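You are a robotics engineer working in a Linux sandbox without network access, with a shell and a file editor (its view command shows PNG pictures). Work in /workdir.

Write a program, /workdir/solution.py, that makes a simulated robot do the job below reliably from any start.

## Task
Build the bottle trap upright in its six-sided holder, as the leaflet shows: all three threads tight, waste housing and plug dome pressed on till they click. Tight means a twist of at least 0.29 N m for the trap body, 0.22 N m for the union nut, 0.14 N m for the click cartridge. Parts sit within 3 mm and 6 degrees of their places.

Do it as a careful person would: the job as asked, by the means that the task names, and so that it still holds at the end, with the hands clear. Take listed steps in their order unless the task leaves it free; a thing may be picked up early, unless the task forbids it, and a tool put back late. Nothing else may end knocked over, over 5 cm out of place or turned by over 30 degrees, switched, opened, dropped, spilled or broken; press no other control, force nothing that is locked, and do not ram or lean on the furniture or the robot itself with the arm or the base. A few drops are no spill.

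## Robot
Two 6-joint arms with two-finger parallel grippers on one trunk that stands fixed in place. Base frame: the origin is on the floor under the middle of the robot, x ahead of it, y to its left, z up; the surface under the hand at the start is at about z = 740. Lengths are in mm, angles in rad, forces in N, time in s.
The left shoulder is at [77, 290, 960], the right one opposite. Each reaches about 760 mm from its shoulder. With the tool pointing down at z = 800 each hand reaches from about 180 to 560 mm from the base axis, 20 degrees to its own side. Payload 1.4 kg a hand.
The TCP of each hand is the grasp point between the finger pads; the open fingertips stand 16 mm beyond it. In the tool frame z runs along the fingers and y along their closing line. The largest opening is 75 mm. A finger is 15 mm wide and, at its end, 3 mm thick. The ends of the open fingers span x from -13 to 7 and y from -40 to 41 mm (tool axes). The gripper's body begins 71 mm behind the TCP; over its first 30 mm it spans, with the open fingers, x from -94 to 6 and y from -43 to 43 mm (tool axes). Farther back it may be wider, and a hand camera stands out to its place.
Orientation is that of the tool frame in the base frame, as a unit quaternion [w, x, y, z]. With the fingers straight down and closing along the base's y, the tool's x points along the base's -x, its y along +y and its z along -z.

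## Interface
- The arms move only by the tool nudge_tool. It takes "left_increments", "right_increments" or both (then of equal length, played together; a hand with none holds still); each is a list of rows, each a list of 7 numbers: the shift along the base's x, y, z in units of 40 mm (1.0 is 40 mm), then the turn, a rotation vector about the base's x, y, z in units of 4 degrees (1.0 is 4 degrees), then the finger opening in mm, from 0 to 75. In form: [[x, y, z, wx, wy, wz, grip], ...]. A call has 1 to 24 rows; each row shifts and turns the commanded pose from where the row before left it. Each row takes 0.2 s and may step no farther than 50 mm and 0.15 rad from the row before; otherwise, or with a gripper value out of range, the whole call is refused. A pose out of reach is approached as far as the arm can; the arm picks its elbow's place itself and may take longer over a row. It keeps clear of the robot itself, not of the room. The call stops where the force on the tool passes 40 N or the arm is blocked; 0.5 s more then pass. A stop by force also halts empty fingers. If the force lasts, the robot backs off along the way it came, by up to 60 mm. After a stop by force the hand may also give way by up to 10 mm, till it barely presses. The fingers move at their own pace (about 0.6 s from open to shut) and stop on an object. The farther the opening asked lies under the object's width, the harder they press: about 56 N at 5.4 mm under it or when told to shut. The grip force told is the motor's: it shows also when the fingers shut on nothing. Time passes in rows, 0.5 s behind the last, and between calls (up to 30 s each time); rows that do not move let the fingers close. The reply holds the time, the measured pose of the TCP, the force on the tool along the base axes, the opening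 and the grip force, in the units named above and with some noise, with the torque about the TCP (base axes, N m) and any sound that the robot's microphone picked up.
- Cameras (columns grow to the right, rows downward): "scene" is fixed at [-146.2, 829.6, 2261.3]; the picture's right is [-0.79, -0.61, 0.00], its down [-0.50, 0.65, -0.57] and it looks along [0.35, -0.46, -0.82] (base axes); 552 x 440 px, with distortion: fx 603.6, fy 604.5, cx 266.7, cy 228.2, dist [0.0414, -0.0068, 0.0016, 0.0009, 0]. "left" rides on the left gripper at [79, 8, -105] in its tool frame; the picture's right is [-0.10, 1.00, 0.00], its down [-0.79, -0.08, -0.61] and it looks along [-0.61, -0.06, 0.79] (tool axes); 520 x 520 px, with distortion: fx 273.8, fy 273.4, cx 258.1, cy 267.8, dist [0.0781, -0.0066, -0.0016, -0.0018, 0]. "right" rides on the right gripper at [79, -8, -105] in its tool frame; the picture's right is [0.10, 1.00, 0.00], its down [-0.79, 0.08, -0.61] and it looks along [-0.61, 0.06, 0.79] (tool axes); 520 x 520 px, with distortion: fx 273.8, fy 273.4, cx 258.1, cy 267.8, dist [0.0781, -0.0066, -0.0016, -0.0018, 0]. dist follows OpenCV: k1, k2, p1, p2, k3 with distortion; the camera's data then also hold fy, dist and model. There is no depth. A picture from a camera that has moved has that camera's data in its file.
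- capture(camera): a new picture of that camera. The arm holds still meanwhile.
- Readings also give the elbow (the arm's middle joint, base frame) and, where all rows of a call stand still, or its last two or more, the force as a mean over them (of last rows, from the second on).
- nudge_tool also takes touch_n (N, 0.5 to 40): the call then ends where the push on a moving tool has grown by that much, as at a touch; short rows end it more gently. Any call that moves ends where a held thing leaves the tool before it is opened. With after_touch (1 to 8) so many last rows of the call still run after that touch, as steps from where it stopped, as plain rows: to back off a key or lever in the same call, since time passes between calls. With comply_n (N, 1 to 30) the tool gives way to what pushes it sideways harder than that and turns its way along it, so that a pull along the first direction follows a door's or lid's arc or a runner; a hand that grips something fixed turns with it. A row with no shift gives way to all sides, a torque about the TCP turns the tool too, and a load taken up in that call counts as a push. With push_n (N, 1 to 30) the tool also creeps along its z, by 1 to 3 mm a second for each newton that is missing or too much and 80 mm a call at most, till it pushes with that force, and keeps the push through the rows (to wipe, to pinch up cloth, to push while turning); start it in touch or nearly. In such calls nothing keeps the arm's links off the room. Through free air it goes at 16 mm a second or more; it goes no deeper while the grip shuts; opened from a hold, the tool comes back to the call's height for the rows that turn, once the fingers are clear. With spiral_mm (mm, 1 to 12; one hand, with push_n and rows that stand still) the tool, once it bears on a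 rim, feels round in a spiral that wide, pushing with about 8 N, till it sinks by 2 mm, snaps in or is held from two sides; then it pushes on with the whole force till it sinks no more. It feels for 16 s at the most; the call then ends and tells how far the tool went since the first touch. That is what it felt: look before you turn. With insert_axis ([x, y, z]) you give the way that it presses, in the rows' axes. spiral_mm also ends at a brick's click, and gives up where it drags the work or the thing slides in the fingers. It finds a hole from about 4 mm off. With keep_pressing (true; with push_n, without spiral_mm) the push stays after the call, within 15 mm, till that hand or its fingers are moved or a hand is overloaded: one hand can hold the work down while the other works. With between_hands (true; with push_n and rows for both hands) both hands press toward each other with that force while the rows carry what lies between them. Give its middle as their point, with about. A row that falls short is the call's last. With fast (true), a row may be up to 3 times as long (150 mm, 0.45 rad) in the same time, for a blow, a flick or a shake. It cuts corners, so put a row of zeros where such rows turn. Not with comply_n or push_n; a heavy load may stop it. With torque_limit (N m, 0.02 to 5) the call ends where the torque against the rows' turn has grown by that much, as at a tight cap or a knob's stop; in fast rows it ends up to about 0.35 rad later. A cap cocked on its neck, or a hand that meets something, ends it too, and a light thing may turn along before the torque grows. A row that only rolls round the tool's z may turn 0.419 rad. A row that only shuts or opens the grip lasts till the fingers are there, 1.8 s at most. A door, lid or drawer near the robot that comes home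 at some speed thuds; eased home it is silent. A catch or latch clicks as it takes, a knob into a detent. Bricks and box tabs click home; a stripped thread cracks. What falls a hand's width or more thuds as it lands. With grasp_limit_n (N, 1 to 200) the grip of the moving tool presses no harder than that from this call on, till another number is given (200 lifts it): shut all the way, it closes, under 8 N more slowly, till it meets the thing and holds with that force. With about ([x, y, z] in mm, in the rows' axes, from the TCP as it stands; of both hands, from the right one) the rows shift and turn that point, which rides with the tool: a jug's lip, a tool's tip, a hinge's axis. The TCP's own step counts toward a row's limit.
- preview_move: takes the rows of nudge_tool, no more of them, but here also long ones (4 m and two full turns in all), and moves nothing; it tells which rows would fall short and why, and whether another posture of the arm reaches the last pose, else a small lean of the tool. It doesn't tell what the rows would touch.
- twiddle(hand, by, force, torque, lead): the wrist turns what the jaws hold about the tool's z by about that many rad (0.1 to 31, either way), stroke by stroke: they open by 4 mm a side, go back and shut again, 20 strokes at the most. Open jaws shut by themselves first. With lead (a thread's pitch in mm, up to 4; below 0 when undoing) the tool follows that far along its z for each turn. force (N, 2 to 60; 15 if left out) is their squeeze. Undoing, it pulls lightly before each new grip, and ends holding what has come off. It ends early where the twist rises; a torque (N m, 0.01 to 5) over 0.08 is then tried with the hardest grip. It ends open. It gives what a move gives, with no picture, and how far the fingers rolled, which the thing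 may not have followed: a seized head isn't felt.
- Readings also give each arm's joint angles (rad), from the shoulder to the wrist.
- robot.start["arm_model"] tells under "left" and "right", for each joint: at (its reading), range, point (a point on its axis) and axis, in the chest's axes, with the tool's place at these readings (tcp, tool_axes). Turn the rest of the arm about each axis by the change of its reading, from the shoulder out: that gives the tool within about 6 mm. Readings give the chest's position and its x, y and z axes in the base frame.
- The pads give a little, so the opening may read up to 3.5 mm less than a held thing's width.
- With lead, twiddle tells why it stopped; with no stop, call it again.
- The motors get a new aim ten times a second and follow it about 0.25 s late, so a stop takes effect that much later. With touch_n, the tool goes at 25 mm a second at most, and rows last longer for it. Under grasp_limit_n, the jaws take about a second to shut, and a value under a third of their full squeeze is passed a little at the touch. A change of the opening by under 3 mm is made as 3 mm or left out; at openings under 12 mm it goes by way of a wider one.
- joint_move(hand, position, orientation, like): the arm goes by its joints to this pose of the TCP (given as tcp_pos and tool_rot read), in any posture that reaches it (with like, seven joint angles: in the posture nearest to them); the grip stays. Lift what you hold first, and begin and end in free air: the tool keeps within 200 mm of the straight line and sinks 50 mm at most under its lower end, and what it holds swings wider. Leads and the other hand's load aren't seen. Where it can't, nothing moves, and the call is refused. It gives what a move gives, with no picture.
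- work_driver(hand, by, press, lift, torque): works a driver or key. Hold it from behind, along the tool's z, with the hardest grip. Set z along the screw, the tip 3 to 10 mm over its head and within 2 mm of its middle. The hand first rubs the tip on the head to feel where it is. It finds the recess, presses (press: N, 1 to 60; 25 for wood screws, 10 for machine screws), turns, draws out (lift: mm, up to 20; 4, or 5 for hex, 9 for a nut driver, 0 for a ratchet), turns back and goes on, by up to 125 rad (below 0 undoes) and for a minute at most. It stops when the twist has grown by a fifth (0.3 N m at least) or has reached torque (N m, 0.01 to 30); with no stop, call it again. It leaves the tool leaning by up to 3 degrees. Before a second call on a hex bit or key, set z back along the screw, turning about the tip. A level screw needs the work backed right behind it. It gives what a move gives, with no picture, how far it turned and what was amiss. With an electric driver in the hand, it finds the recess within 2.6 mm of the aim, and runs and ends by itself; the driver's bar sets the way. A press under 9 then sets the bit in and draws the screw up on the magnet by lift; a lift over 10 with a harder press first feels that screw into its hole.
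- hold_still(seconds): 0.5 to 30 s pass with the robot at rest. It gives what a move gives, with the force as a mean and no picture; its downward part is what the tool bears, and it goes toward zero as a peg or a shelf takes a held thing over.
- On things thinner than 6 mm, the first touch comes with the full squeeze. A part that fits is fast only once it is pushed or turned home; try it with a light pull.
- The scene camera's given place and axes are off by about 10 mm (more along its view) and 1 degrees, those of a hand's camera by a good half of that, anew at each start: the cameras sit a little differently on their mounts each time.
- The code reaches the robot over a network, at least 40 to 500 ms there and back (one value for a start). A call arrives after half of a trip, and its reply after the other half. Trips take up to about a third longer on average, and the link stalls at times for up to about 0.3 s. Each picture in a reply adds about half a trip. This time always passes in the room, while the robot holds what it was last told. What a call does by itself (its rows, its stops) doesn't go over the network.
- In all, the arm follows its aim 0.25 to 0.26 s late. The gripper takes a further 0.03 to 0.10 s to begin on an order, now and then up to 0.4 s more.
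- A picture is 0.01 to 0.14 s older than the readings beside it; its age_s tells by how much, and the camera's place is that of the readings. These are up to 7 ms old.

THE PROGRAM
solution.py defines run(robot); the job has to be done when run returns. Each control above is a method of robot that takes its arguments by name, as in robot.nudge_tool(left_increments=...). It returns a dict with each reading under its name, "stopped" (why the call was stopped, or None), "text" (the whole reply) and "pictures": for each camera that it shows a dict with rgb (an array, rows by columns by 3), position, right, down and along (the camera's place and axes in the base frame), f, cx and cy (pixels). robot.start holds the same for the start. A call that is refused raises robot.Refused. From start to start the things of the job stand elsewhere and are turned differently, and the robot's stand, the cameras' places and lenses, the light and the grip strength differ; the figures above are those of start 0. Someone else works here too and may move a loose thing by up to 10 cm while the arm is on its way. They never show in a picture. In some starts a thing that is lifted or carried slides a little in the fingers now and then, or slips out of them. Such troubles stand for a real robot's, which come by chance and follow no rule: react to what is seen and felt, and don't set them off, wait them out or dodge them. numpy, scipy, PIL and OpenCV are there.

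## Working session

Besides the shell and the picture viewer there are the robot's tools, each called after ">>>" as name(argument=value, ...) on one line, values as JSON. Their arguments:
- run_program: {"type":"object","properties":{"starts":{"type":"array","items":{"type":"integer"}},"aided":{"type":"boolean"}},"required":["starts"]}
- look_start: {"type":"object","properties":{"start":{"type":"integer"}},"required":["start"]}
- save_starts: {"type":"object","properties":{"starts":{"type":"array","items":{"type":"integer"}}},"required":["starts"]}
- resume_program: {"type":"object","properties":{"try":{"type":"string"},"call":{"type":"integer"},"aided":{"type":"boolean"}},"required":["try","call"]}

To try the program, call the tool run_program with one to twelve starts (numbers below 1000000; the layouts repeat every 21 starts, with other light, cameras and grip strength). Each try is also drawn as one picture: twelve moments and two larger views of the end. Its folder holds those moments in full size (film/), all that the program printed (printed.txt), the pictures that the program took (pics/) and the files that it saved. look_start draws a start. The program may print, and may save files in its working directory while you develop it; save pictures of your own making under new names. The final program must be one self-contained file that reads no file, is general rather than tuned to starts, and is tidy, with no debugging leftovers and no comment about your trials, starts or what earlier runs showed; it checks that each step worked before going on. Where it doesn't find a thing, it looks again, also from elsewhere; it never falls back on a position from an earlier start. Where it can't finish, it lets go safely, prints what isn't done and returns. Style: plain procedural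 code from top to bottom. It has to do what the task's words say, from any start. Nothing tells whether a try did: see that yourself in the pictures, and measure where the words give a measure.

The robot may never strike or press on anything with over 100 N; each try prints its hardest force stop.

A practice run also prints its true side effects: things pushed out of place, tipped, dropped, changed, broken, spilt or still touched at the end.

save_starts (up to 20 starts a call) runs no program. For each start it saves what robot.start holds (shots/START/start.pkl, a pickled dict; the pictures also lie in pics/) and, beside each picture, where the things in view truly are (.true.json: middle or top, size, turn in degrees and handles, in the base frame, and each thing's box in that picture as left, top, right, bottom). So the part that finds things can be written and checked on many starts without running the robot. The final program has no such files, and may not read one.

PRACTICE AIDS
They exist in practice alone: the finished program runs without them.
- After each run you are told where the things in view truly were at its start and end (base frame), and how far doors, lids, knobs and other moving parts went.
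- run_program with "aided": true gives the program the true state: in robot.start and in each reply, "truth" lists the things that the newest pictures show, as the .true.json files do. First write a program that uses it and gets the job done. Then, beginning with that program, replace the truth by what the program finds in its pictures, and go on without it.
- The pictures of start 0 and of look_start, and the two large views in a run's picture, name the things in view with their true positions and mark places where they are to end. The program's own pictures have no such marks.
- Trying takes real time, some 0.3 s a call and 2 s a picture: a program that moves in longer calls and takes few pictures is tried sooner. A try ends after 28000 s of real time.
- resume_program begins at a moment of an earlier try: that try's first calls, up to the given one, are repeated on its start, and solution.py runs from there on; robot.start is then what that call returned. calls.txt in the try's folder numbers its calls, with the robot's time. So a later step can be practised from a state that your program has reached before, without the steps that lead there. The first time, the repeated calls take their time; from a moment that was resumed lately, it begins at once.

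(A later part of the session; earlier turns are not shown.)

>>> run_program(starts=[8,19], aided=true)

```text
start 8: the program crashed; ended at 157 s after 112 calls; force stops 0; side effects: none; picture: runs/008_start8/film.png
truly, at the start (base frame, mm): trap cup middle [455.0, 152.0, 769.0], turned 176.0 degrees; cup seal middle [465.0, -267.0, 756.0], turned -90.0 degrees; dip tube middle [610.0, 33.0, 790.0], turned 149.0 degrees; cone washer middle [465.0, -335.0, 758.0], turned -90.0 degrees; basin gasket middle [626.0, -143.0, 744.0], turned 111.0 degrees; waste strainer middle [579.0, -257.0, 751.0], turned 128.0 degrees; trap body middle [329.0, 227.0, 766.0], turned -176.0 degrees; union nut middle [332.0, -91.0, 752.0], turned 150.0 degrees; waste housing middle [646.0, 179.0, 764.0], turned 34.0 degrees; click cartridge middle [341.0, -212.0, 751.0], turned 105.0 degrees; plug dome middle [376.0, -508.0, 751.0], turned 77.0 degrees
truly, at the end (base frame, mm): trap cup middle [520.0, -100.0, 777.0], turned 150.0 degrees; cup seal middle [466.0, -267.0, 756.0], turned -90.0 degrees; dip tube middle [610.0, 33.0, 790.0], turned 149.0 degrees; cone washer middle [465.0, -335.0, 758.0], turned -90.0 degrees; basin gasket middle [626.0, -143.0, 744.0], turned 111.0 degrees; waste strainer middle [579.0, -257.0, 751.0], turned 128.0 degrees; trap body middle [329.0, 227.0, 766.0], turned -176.0 degrees; union nut middle [332.0, -91.0, 752.0], turned 150.0 degrees; click cartridge middle [341.0, -212.0, 751.0], turned 105.0 degrees; plug dome middle [376.0, -508.0, 751.0], turned 77.0 degrees; leaflet middle [803.0, -120.0, 873.0], turned -97.0 degrees
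fter 0.851643831667557 [-1.36  1.44  1.64] {'name': 'trap cup', 'centre': [520.0, -100.0, 777.0], 'size': [56.0, 56.0, 58.0], 'yaw': 150.0, 'tilt': 0, 'foot_top_z': [748.0, 806.0]}
== seal right 0 [135.  30.] -111.31252382315557
seen 0.9742783097680154 128 [-2.06  5.52 -1.08] [-0.01  0.1  -0.  ]
at part    t142 at [ 460.03 -263.47  766.07] lag [ 0.7  -0.22 -1.35] [ 0.14 -0.07 -0.2 ] F [-2.1, 0.3, 1.3] T [0.0, -0.01, 0.02] gap 75.0 0.0  right joints allow a turn about the tool's z of: [2.967, -1.222] | head pan, tilt: [-0.295, 1.089]
settled    t145 at [ 459.77 -264.45  764.42] lag [ 0.49  0.07 -0.2 ] [-0.13 -0.26 -0.15] F [2.5, 0.2, -2.7] T [0.0, 0.01, -0.01] gap 75.0 0.0  right joints allow a turn about the tool's z of: [2.967, -1.222] | head pan, tilt: [-0.295, 1.089]
seen 0.9652840515801363 128 [ 0.31 -0.49  1.1 ] [-0.02  0.03 -0.  ]
settled    t149 at [ 460.84 -263.86  765.59] lag [-0.36 -0.67  0.34] [-0.18 -0.26  0.16] F [1.4, 0.1, -1.2] T [0.0, 0.01, 0.01] gap 75.0 0.0  right joints allow a turn about the tool's z of: [2.967, -1.222] | head pan, tilt: [-0.295, 1.089]
hold err [-0.05 -0.39 -0.25]
closed     t152 at [ 459.82 -262.89  766.54] lag [ 0.66 -1.64 -0.61] [-0.4  -0.29 -0.41] F [1.9, -0.5, 1.7] T [0.03, 0.05, 0.1] gap 45.1 3.0  right joints allow a turn about the tool's z of: [2.967, -1.222] | head pan, tilt: [-0.295, 1.089]
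lifted     t155 at [ 451.95 -275.03  818.87] lag [-0.66  0.3  -0.29] [ 0.   -0.04  0.01] F [1.2, 0.1, 1.1] T [0.02, 0.0, 0.09] gap 0.0 9.0  right joints allow a turn about the tool's z of: [2.967, -1.222] | head pan, tilt: [-0.295, 1.089]
held 0.19649336946169255 110 [-0.97  0.04 -2.4 ] [-0.02  0.13  0.01]
Traceback (most recent call last):
  File "solution.py", line 1265, in run
    hand,way,yaw=x_pick(name); seat,above=x_hover(name,hand,yaw); x_descend(hand,seat,above,rise(name)); x_release(name,hand,way,yaw)
                                          ~~~~~~~^^^^^^^^^^^^^^^
  File "solution.py", line 1243, in x_hover
    travel(hand,(goal[0]+[0,0,14],goal[1])); go_straight(hand,goal,5); report('hover',hand)
    ~~~~~~^^^^^^^^^^^^^^^^^^^^^^^^^^^^^^^^^
  File "solution.py", line 376, in travel
    raise Trouble(f"the {hand} hand was stopped on its way")
<run_path>.Trouble: the right hand was stopped on its way

start 19: the program ran to its end; ended at 214 s after 138 calls; force stops 0; side effects: bt cup is still touched; picture: runs/008_start19/film.png
truly, at the start (base frame, mm): trap cup middle [647.0, 428.0, 769.0], turned 82.0 degrees; cup seal middle [465.0, -67.0, 756.0], turned -90.0 degrees; dip tube middle [522.0, 420.0, 790.0], turned -92.0 degrees; cone washer middle [463.0, -145.0, 758.0], turned -93.0 degrees; basin gasket middle [607.0, -31.0, 744.0], turned -7.0 degrees; waste strainer middle [302.0, -277.0, 751.0], turned 104.0 degrees; trap body middle [423.0, 502.0, 766.0], turned 141.0 degrees; union nut middle [358.0, 261.0, 752.0], turned 175.0 degrees; waste housing middle [365.0, 160.0, 764.0], turned -86.0 degrees; click cartridge middle [410.0, 5.0, 751.0], turned -144.0 degrees; plug dome middle [616.0, -311.0, 751.0], turned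 50.0 degrees
truly, at the end (base frame, mm): trap cup middle [207.0, 471.0, 984.0], turned 99.0 degrees; cup seal middle [463.0, -68.0, 756.0], turned -90.0 degrees; dip tube middle [522.0, 420.0, 790.0], turned -92.0 degrees; cone washer middle [463.0, -145.0, 758.0], turned -93.0 degrees; basin gasket middle [607.0, -31.0, 744.0], turned -7.0 degrees; waste strainer middle [302.0, -277.0, 751.0], turned 104.0 degrees; trap body middle [423.0, 502.0, 766.0], turned 141.0 degrees; union nut middle [358.0, 261.0, 752.0], turned 175.0 degrees; waste housing middle [365.0, 160.0, 764.0], turned -86.0 degrees; click cartridge middle [410.0, 5.0, 751.0], turned -144.0 degrees; plug dome middle [616.0, -311.0, 751.0], turned 50.0 degrees
0.23 -1.17] [-0.15 -0.25 -0.31] F [0.9, 0.2, 0.4] T [0.0, 0.0, -0.04] gap 0.0 16.6  left joints allow a turn about the tool's z of: [2.094, -1.92] | head pan, tilt: [0.264, 1.089]
 15.0 off [-0.75  0.81 15.53] down       t193 at [520.42  99.56 818.98] lag [ 1.27 -0.6  -0.54] [-0.2  -0.49 -0.32] F [-4.5, 2.0, 0.5] T [-0.02, -0.02, 0.03] gap 0.0 16.4  left joints allow a turn about the tool's z of: [2.094, -1.92] | head pan, tilt: [0.264, 1.089]
 13.0 off [-0.67  0.21 13.86] down       t194 at [520.5   98.97 817.31] lag [ 1.71 -0.57 -0.87] [-0.15 -0.24 -0.31] F [-0.6, -0.6, 1.2] T [-0.01, 0.02, 0.02] gap 0.0 16.5  left joints allow a turn about the tool's z of: [2.094, -1.92] | head pan, tilt: [0.264, 1.089]
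 11.0 off [-0.08 -0.19 11.03] down       t195 at [521.09  98.57 814.49] lag [ 1.11 -0.17 -0.05] [-0.18 -0.38 -0.32] F [-2.5, 1.0, 0.8] T [-0.01, 0.03, -0.01] gap 0.0 16.7  left joints allow a turn about the tool's z of: [2.094, -1.92] | head pan, tilt: [0.264, 1.089]
  9.0 off [ 0.62 -0.08  9.03] down       t196 at [521.79  98.67 812.48] lag [ 0.41 -0.27 -0.04] [-0.18 -0.38 -0.32] F [-0.5, 0.1, 0.5] T [0.03, 0.03, -0.04] gap 0.0 16.8  left joints allow a turn about the tool's z of: [2.094, -1.92] | head pan, tilt: [0.264, 1.089]
  7.0 off [ 0.31 -0.28  7.13] down       t197 at [521.48  98.47 810.59] lag [ 0.71 -0.07 -0.15] [-0.18 -0.38 -0.32] F [-0.4, -0.1, 0.2] T [0.01, 0.07, 0.01] gap 0.0 16.4  left joints allow a turn about the tool's z of: [2.094, -1.92] | head pan, tilt: [0.264, 1.089]
  3.0 off [ 0.3  -0.27  3.44] down       t198 at [521.47  98.48 806.89] lag [ 0.71 -0.07 -0.45] [-0.18 -0.38 -0.32] F [1.0, -1.4, 1.3] T [0.02, 0.03, 0.01] gap 0.0 16.9  left joints allow a turn about the tool's z of: [2.094, -1.92] | head pan, tilt: [0.264, 1.089]
 -1.0 off [ 0.2  -0.17 -0.15] down       t199 at [521.37  98.59 803.3 ] lag [ 0.81 -0.18 -0.86] [-0.18 -0.38 -0.32] F [1.1, -1.0, 1.3] T [0.02, 0.04, -0.04] gap 0.0 16.7  left joints allow a turn about the tool's z of: [2.094, -1.92] | head pan, tilt: [0.264, 1.089]
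 -5.0 off [ 0.49  0.44 -3.34] down       t200 at [521.66  99.2  800.11] lag [ 0.52 -0.79 -1.67] [-0.15 -0.38 -0.43] F [-0.5, -0.9, 0.9] T [0.05, 0.0, -0.03] gap 0.0 16.2  left joints allow a turn about the tool's z of: [2.094, -1.92] | head pan, tilt: [0.264, 1.089]
after 0.15889256481257114 [ 1.83 -3.19  1.48] {'name': 'cup seal', 'centre': [463.0, -68.0, 756.0], 'size': [60.0, 60.0, 4.0], 'yaw': -90.0, 'tilt': 0, 'foot_top_z': [754.0, 758.0]}
```

```bash
cd /workdir/dev; wc -l src/*.py *.py; cat build.sh
```

```text
    91 src/10_math.py
   115 src/20_arm.py
   170 src/30_move.py
   199 src/40_see.py
    49 src/45_shapes.py
    59 src/46_parts.py
   130 src/50_fixed.py
    39 src/55_world.py
   133 src/60_cal.py
    98 src/70_grasp.py
    65 src/75_handle.py
    91 ba1.py
    18 c1.py
    50 c2.py
    33 c3.py
    18 c4.py
    27 cam.py
  1168 core.py
    46 dbg.py
    40 dimba.py
     1 dv.py
    39 e1.py
    41 e2.py
    25 e3.py
     7 e4.py
    22 edge.py
    34 em1.py
     8 f1.py
    30 f2.py
    33 f3.py
    32 f4.py
    14 g1.py
    33 kin.py
    14 leaf.py
    82 lib.py
     5 ms.py
    10 p1.py
    54 p2.py
    31 p3.py
     5 t1.py
    13 t2.py
     7 t3.py
     9 t4.py
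    88 xcommon.py
  3276 total
#!/bin/bash
cd /workdir/dev
python3 - "$@" <<'PY'
import glob,sys
core='\n\n\n'.join(open(f).read().strip('\n') for f in sorted(glob.glob('src/*.py')))+'\n'
open('core.py','w').write(core)
open('../solution.py','w').write(core+''.join('\n\n'+open(f).read() for f in sys.argv[1:]))
PY
python3 -c "import ast;ast.parse(open('/workdir/solution.py').read())"
```

```bash
cd /workdir/dev; cat src/10_math.py src/20_arm.py src/30_move.py
```

```text
"""Builds the bottle trap in its holder, step by step as the leaflet shows.

Lengths are in mm, angles in rad. A pose is a pair (place, rotation matrix) in the base frame.
"""
from types import SimpleNamespace

import cv2
import numpy as np
from scipy.spatial.distance import cdist
from scipy.spatial.transform import Rotation

TABLE = 740.0
SIDE = {"left": 1.0, "right": -1.0}
OTHER = {"left": "right", "right": "left"}
UP = np.array([0.0, 0.0, 1.0])
DOWN = np.diag([-1.0, 1.0, -1.0])
DEG = np.pi / 180

S = SimpleNamespace()  # what the program knows about the robot and the table


class Trouble(Exception):
    """A step did not work out."""


# ---------------------------------------------------------------- geometry

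def rx(a):
    c, s = np.cos(a), np.sin(a)
    return np.array([[1, 0, 0], [0, c, -s], [0, s, c]])


def ry(a):
    c, s = np.cos(a), np.sin(a)
    return np.array([[c, 0, s], [0, 1, 0], [-s, 0, c]])


def rz(a):
    c, s = np.cos(a), np.sin(a)
    return np.array([[c, -s, 0], [s, c, 0], [0, 0, 1]])


def turn(vector):
    return cv2.Rodrigues(np.asarray(vector, float))[0]


def turn_vector(R):
    return Rotation.from_matrix(R).as_rotvec()


def norm(v):
    return np.linalg.norm(v, axis=-1)


def unit(v):
    return v / np.maximum(norm(v), 1e-9)[..., None]


def wrap(a, period=2 * np.pi):
    return (a + period / 2) % period - period / 2


def bearing(v):
    return np.arctan2(v[1], v[0])


def level(a):
    return np.array([np.cos(a), np.sin(a), 0.0])


def swing(a, b):
    """The shortest turn that takes direction a to direction b."""
    axis = np.cross(a, b)
    return turn(unit(axis) * np.arctan2(norm(axis), a @ b))


def compose(a, b):
    return a[0] + a[1] @ b[0], a[1] @ b[1]


def invert(a):
    return -a[1].T @ a[0], a[1].T


def place(pose, points):
    return np.asarray(points, float) @ pose[1].T + pose[0]


def tool(heading, tilt):
    """Fingers closing level, leaning from straight down toward the heading."""
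    return rz(heading) @ ry(-tilt) @ DOWN
# ---------------------------------------------------------------- the arms

JOINT_LOW = np.array([-2.58, -1.53, 0.36, -1.535, 0.035, -2.059])
JOINT_HIGH = np.array([2.58, 2.05, 3.05, 1.535, 3.106, 2.059])
UPPER_ARM, FOREARM, FOREARM_BEND = 264.0, 252.24, 0.2402
WRIST_TO_TCP = np.array([44.0, 0.0, 166.3])
# An arm's errors: joint offsets, give under weight, play of the wrist joints, the camera's mount, the arm's foot.
OFFSETS, GIVE, PLAY, MOUNT, FOOT = slice(0, 6), slice(6, 11), slice(11, 14), slice(14, 20), slice(20, 25)
ERROR_USUAL = np.r_[[0] * 6, 0, 0.1, 0.3, 0.3, 0.3, 0.1, 0.1, 0.3, [0] * 11] * DEG
ERROR_SPREAD = np.r_[np.array([2, 2, 2, 3, 3, 3, 0.1, 0.1, 0.3, 0.5, 0.5, 0.07, 0.07, 0.2]) * DEG,
                     5.5, 3.5, 5.5, [0.35 * DEG] * 3, 2, 2, 2, 0.5 * DEG, 0.5 * DEG]


def shoulder(hand):
    return np.array([60.0, 300.0 * SIDE[hand], 960.0])


def links(hand, q):
    """The places of shoulder, elbow, forearm's end and wrist, and the tool's pose."""
    s = SIDE[hand]
    column = rz(-s * q[0])
    upper = column @ ry(q[1])
    fore = upper @ ry(q[2] - np.pi / 2)
    wrist = fore @ ry(q[3] - np.pi / 2)
    R = wrist @ rx(s * (q[4] - np.pi / 2)) @ rz(s * q[5]) @ DOWN
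    steps = [shoulder(hand) + 20 * column[:, 0], UPPER_ARM * upper[:, 2], fore @ [245, 0, 60], -74 * wrist[:, 2]]
    points = np.cumsum(steps, 0)
    return points, (points[3] + R @ WRIST_TO_TCP, R)


def forward(hand, q):
    return links(hand, q)[1]


def inverse(hand, pose, loose=False):
    """The joint angles for a tool pose; None beyond the arm's length, unless loose."""
    s = SIDE[hand]
    wrist = pose[0] - pose[1] @ WRIST_TO_TCP - shoulder(hand)
    column = bearing(wrist)
    M = rz(-column) @ pose[1] @ DOWN
    pitch = np.arctan2(M[0, 2], M[2, 2])
    x = np.hypot(wrist[0], wrist[1]) - 20 + 74 * np.sin(pitch)
    z = wrist[2] + 74 * np.cos(pitch)
    c = (x * x + z * z - UPPER_ARM ** 2 - FOREARM ** 2) / (2 * UPPER_ARM * FOREARM)
    if abs(c) > 1 and not loose:
        return None
    bend = np.arccos(np.clip(c, -1, 1))
    q1 = np.arctan2(x, z) - np.arctan2(FOREARM * np.sin(bend), UPPER_ARM + FOREARM * np.cos(bend))
    q2 = bend + FOREARM_BEND
    return np.array([-s * column, q1, q2, pitch - q1 - q2 + np.pi,
                     np.pi / 2 - s * np.arcsin(np.clip(M[1, 2], -1, 1)), s * np.arctan2(M[1, 0], M[1, 1])])


def weight_torques(hand, q):
    """Roughly what the arm's own weight puts on its joints, in N m."""
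    s = SIDE[hand]
    points, pose = links(hand, q)
    across = rz(-s * q[0])[:, 1]
    masses = [(1.47, (points[0] + points[1]) / 2), (0.98, (points[1] + points[2]) / 2),
              (0.47, (points[2] + points[3]) / 2), (0.40, points[3]), (0.75, place(pose, [-36, 0, -100]))]
    axes = [across, across, across, s * unit(np.cross(across, -pose[1][:, 2])), -s * pose[1][:, 2]]
    pivots = [points[0], points[1], points[2], points[3], points[3]]
    torques = [0.0]
    for k, (axis, pivot) in enumerate(zip(axes, pivots)):
        lever = sum(m * (at - pivot) for m, at in masses[k:])
        torques.append(0.00981 * (lever[0] * axis[1] - lever[1] * axis[0]))
    return np.array(torques)


def joint_errors(torques, errors):
    play = np.r_[0, 0, 0, errors[PLAY]] * np.tanh(torques / 0.05)
    return errors[OFFSETS] + np.r_[0, errors[GIVE]] * torques + play


def foot_error(hand, errors):
    R = turn([*errors[FOOT][3:], 0])
    return errors[FOOT][:3] + shoulder(hand) - R @ shoulder(hand), R


def real_pose(hand, q, errors, torques=None):
    """Where the tool really is when the motors read these angles."""
    torques = weight_torques(hand, q) if torques is None else torques
    return compose(foot_error(hand, errors), forward(hand, q + joint_errors(torques, errors)))


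def true_pose(hand, read):
    return real_pose(hand, inverse(hand, read, loose=True), S.errors[hand])


def motor_joints(hand, pose):
    """The motor angles that really put the tool at this pose."""
    errors = S.errors[hand]
    real = inverse(hand, compose(invert(foot_error(hand, errors)), pose), loose=True)
    q = real - errors[OFFSETS]
    for _ in range(2):
        q = real - joint_errors(weight_torques(hand, q), errors)
    return q


def slack(hand, pose):
    """How far the nearest joint is from its limit at this pose; negative out of reach."""
    q = inverse(hand, pose)
    if q is None:
        return -1.0
    stretch = q[2] - JOINT_LOW[2]
    q = q - S.errors[hand][OFFSETS]
    return min((q - JOINT_LOW).min(), (JOINT_HIGH - q).min(), stretch)


def mount(hand, errors=None):
    """The hand camera's pose in the tool frame, as built or with an arm's errors."""
    s = SIDE[hand]
    at = np.array([79.2, 7.75 * s, -104.8])
    R = turn([-0.4966, -0.5473, 1.6019] if s > 0 else [-0.5334, -0.4838, 1.4153])
    return (at, R) if errors is None else (at + errors[MOUNT][:3], turn(errors[MOUNT][3:]) @ R)
# ---------------------------------------------------------------- keeping clear of things

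# Balls (x, y, z, radius) that cover a shut finger and the rest of the hand, in the tool frame.
FINGER_BALLS = np.array([[4.5, 1.5, 13.5, 2], [-3, 1.5, 13.5, 2], [4, 2.3, 6, 2.6], [-10, 2, 6, 2.4], [4, 2.8, -3, 3], [-18, 2.8, -3, 3],
                         [3, 4, -12, 4], [-11, 4, -12, 4], [-25, 4, -12, 4], [1, 7, -26, 7], [-17, 7, -26, 7], [-36, 7, -26, 7],
                         [-2, 11, -42, 10], [-26, 11, -42, 10], [-50, 11, -42, 10],
                         [-5, 13, -60, 13], [-36, 13, -60, 13], [-64, 13, -60, 13], [-84, 13, -70, 13]])
HAND_BALLS = np.array([[x, y, -82, 16] for x in (-9, -44, -80) for y in (-30, 0, 30)]
                      + [[-44, 0, -115, 36], [-44, 0, -160, 38], [-44, 0, -200, 40], [-90, 0, -190, 38]]
                      + [[10, 0, -122, 10], [35, 0, -120, 10], [60, 0, -117, 10]])


def hand_balls(hand, gap):
    cameras = [[*(lens - 12 * axes[:, 2]), 15] for lens, axes in (mount(hand), mount(hand, S.errors[hand]))]
    return np.vstack([(FINGER_BALLS + [0, gap / 2, 0, 0]) * [1, side, 1, 1] for side in (1, -1)] + [HAND_BALLS, cameras])


def arm_balls(hand, pose, balls):
    """Balls that ride with the tool, put into the base frame, and those of the forearm."""
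    joints = links(hand, inverse(hand, pose, loose=True))[0]
    forearm = np.c_[np.linspace(joints[1], joints[2], 5), [40] * 5]
    return np.vstack([np.c_[place(pose, balls[:, :3]), balls[:, 3]], forearm])


def surroundings(blocks, table=True):
    """A function that tells how near some balls come to the table or to blocks (pose, half size, rounded or not)."""
    middles, axes = np.array([b[0][0] for b in blocks], float), np.array([b[0][1] for b in blocks])
    halves, rounded = np.array([b[1] for b in blocks], float), np.array([b[2] for b in blocks])

    def nearest(balls):
        out = np.abs((balls[:, :3] - middles[:, None]) @ axes)
        out[rounded, :, 0], out[rounded, :, 1] = norm(out[rounded, :, :2]), 0
        out -= halves[:, None]
        distance = (norm(np.maximum(out, 0)) + np.minimum(out.max(-1), 0)).min(0)
        return ((np.minimum(distance, balls[:, 2] - TABLE) if table else distance) - balls[:, 3]).min()
    return nearest


def room_for(hand):
    """A function that tells how near the arm, with what it holds, comes to anything at a pose of its tool."""
    other = OTHER[hand]
    its_balls = arm_balls(other, aim(other), hand_balls(other, S.grip[other]))
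    own = np.vstack([hand_balls(hand, S.gap[hand]), S.load[hand]])
    nearest = surroundings(obstacles())

    def room(pose):
        balls = arm_balls(hand, pose, own)
        return min(nearest(balls), (cdist(balls[:, :3], its_balls[:, :3]) - its_balls[:, 3] - balls[:, 3:]).min() - 15)
    return room


# ---------------------------------------------------------------- moving

def read_pose(reply, hand):
    w, x, y, z = reply[hand + "_tool_rot"]
    return np.array(reply[hand + "_tcp_pos"], float), Rotation.from_quat([x, y, z, w]).as_matrix()


def note(reply):
    S.reply = reply
    for hand in SIDE:
        S.read[hand] = read_pose(reply, hand)
        S.gap[hand] = reply[hand + "_finger_gap"]
    return reply


def here(hand):
    return true_pose(hand, S.read[hand])


def aim(hand):
    return true_pose(hand, S.command[hand])


def send(hand, path, **options):
    """Plays a path of motor poses with the grip that is set; gives the last reply."""
    for first in range(0, len(path), 24):
        rows = []
        for pose in path[first:first + 24]:
            before = S.command[hand]
            rows.append([*((pose[0] - before[0]) / 40), *(turn_vector(pose[1] @ before[1].T) / (4 * DEG)), S.grip[hand]])
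            S.command[hand] = pose
        reply = note(S.robot.nudge_tool(**{hand + "_increments": np.array(rows).tolist()}, **options))
        if reply["stopped"] or "out of reach" in reply["text"]:
            S.command[hand] = S.read[hand]
            break
    return reply


def joint_steps(hand, start, goal, step=35.0):
    """Motor angles along the way from one posture to another, a row apart."""
    probe = [forward(hand, start + (goal - start) * u) for u in np.linspace(0, 1, 7)]
    length = 6 * max(max(norm(b[0] - a[0]) / step, norm(turn_vector(b[1] @ a[1].T)) / 0.125)
                     for a, b in zip(probe, probe[1:]))
    return np.linspace(start, goal, int(length) + 2)[1:]


def line_steps(start, goal, step):
    """Poses along the straight way from one pose to another."""
    shift, turning = goal[0] - start[0], turn_vector(goal[1] @ start[1].T)
    rows = int(max(norm(shift) / step, norm(turning) / 0.1)) + 1
    return [(start[0] + shift * k / rows, turn(turning * k / rows) @ start[1]) for k in range(1, rows + 1)]


def follow(hand, poses, **options):
    return send(hand, [forward(hand, motor_joints(hand, pose)) for pose in poses], **options)


def go_straight(hand, pose, step=15.0, **options):
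    return follow(hand, line_steps(aim(hand), pose, step), **options)


def shift_by(hand, shift, step=15.0, **options):
    at, R = aim(hand)
    return go_straight(hand, (at + shift, R), step, **options)


def set_grip(hand, opening, **options):
    S.grip[hand] = float(np.clip(opening, 0, 75))
    return send(hand, [S.command[hand]], **options)


def find_way(hand, start, goal):
    """Postures that lead from one to another clear of everything, or None."""
    room_at = room_for(hand)

    def room(q):
        return room_at(real_pose(hand, q, S.errors[hand]))

    def free(a, b):
        return all(room(q) + 2 > min(25, *(there + 0.3 * norm(forward(hand, q)[0] - at) for there, at in ends))
                   for q in joint_steps(hand, a, b, 20))

    ends = [(room(q), forward(hand, q)[0]) for q in (start, goal)]
    if free(start, goal):
        return [goal]
    random = np.random.default_rng(0)
    for spread in (0.25, 0.5, 0.8):
        stops = [np.clip(start + u * (goal - start) + spread * (random.normal(size=6) * 0.6 + [0, -0.8, 0, 0, 0, 0]),
                         JOINT_LOW + 0.1, JOINT_HIGH - 0.1) for u in np.linspace(0, 1, 30)]
        stops = sorted((q for q in stops if room(q) > 30), key=lambda q: norm(q - start) + norm(q - goal))
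        first, last = [], []
        for stop in stops:
            first += [stop] * free(start, stop)
            last += [stop] * free(stop, goal)
            if first and last and first[-1] is last[-1]:
                return [stop, goal]
        for a, b in sorted(((a, b) for a in first for b in last), key=lambda ab: norm(ab[0] - ab[1]))[:12]:
            if free(a, b):
                return [a, b, goal]
    return None


def travel(hand, pose):
    """Takes the hand to a pose by a way that is clear."""
    q = inverse(hand, S.command[hand], loose=True)
    way = find_way(hand, q, motor_joints(hand, pose))
    if way is None:
        raise Trouble(f"no clear way for the {hand} hand")
    path = []
    for stop in way:
        path += [forward(hand, step) for step in joint_steps(hand, q, stop)]
        q = stop
    reply = send(hand, path)
    if reply["stopped"] or norm(here(hand)[0] - pose[0]) > 20:
        raise Trouble(f"the {hand} hand was stopped on its way")


def park(hand):
    travel(hand, (np.array([215, 470 * SIDE[hand], 1010.0]), tool(0.8 * SIDE[hand], 0.3)))
```

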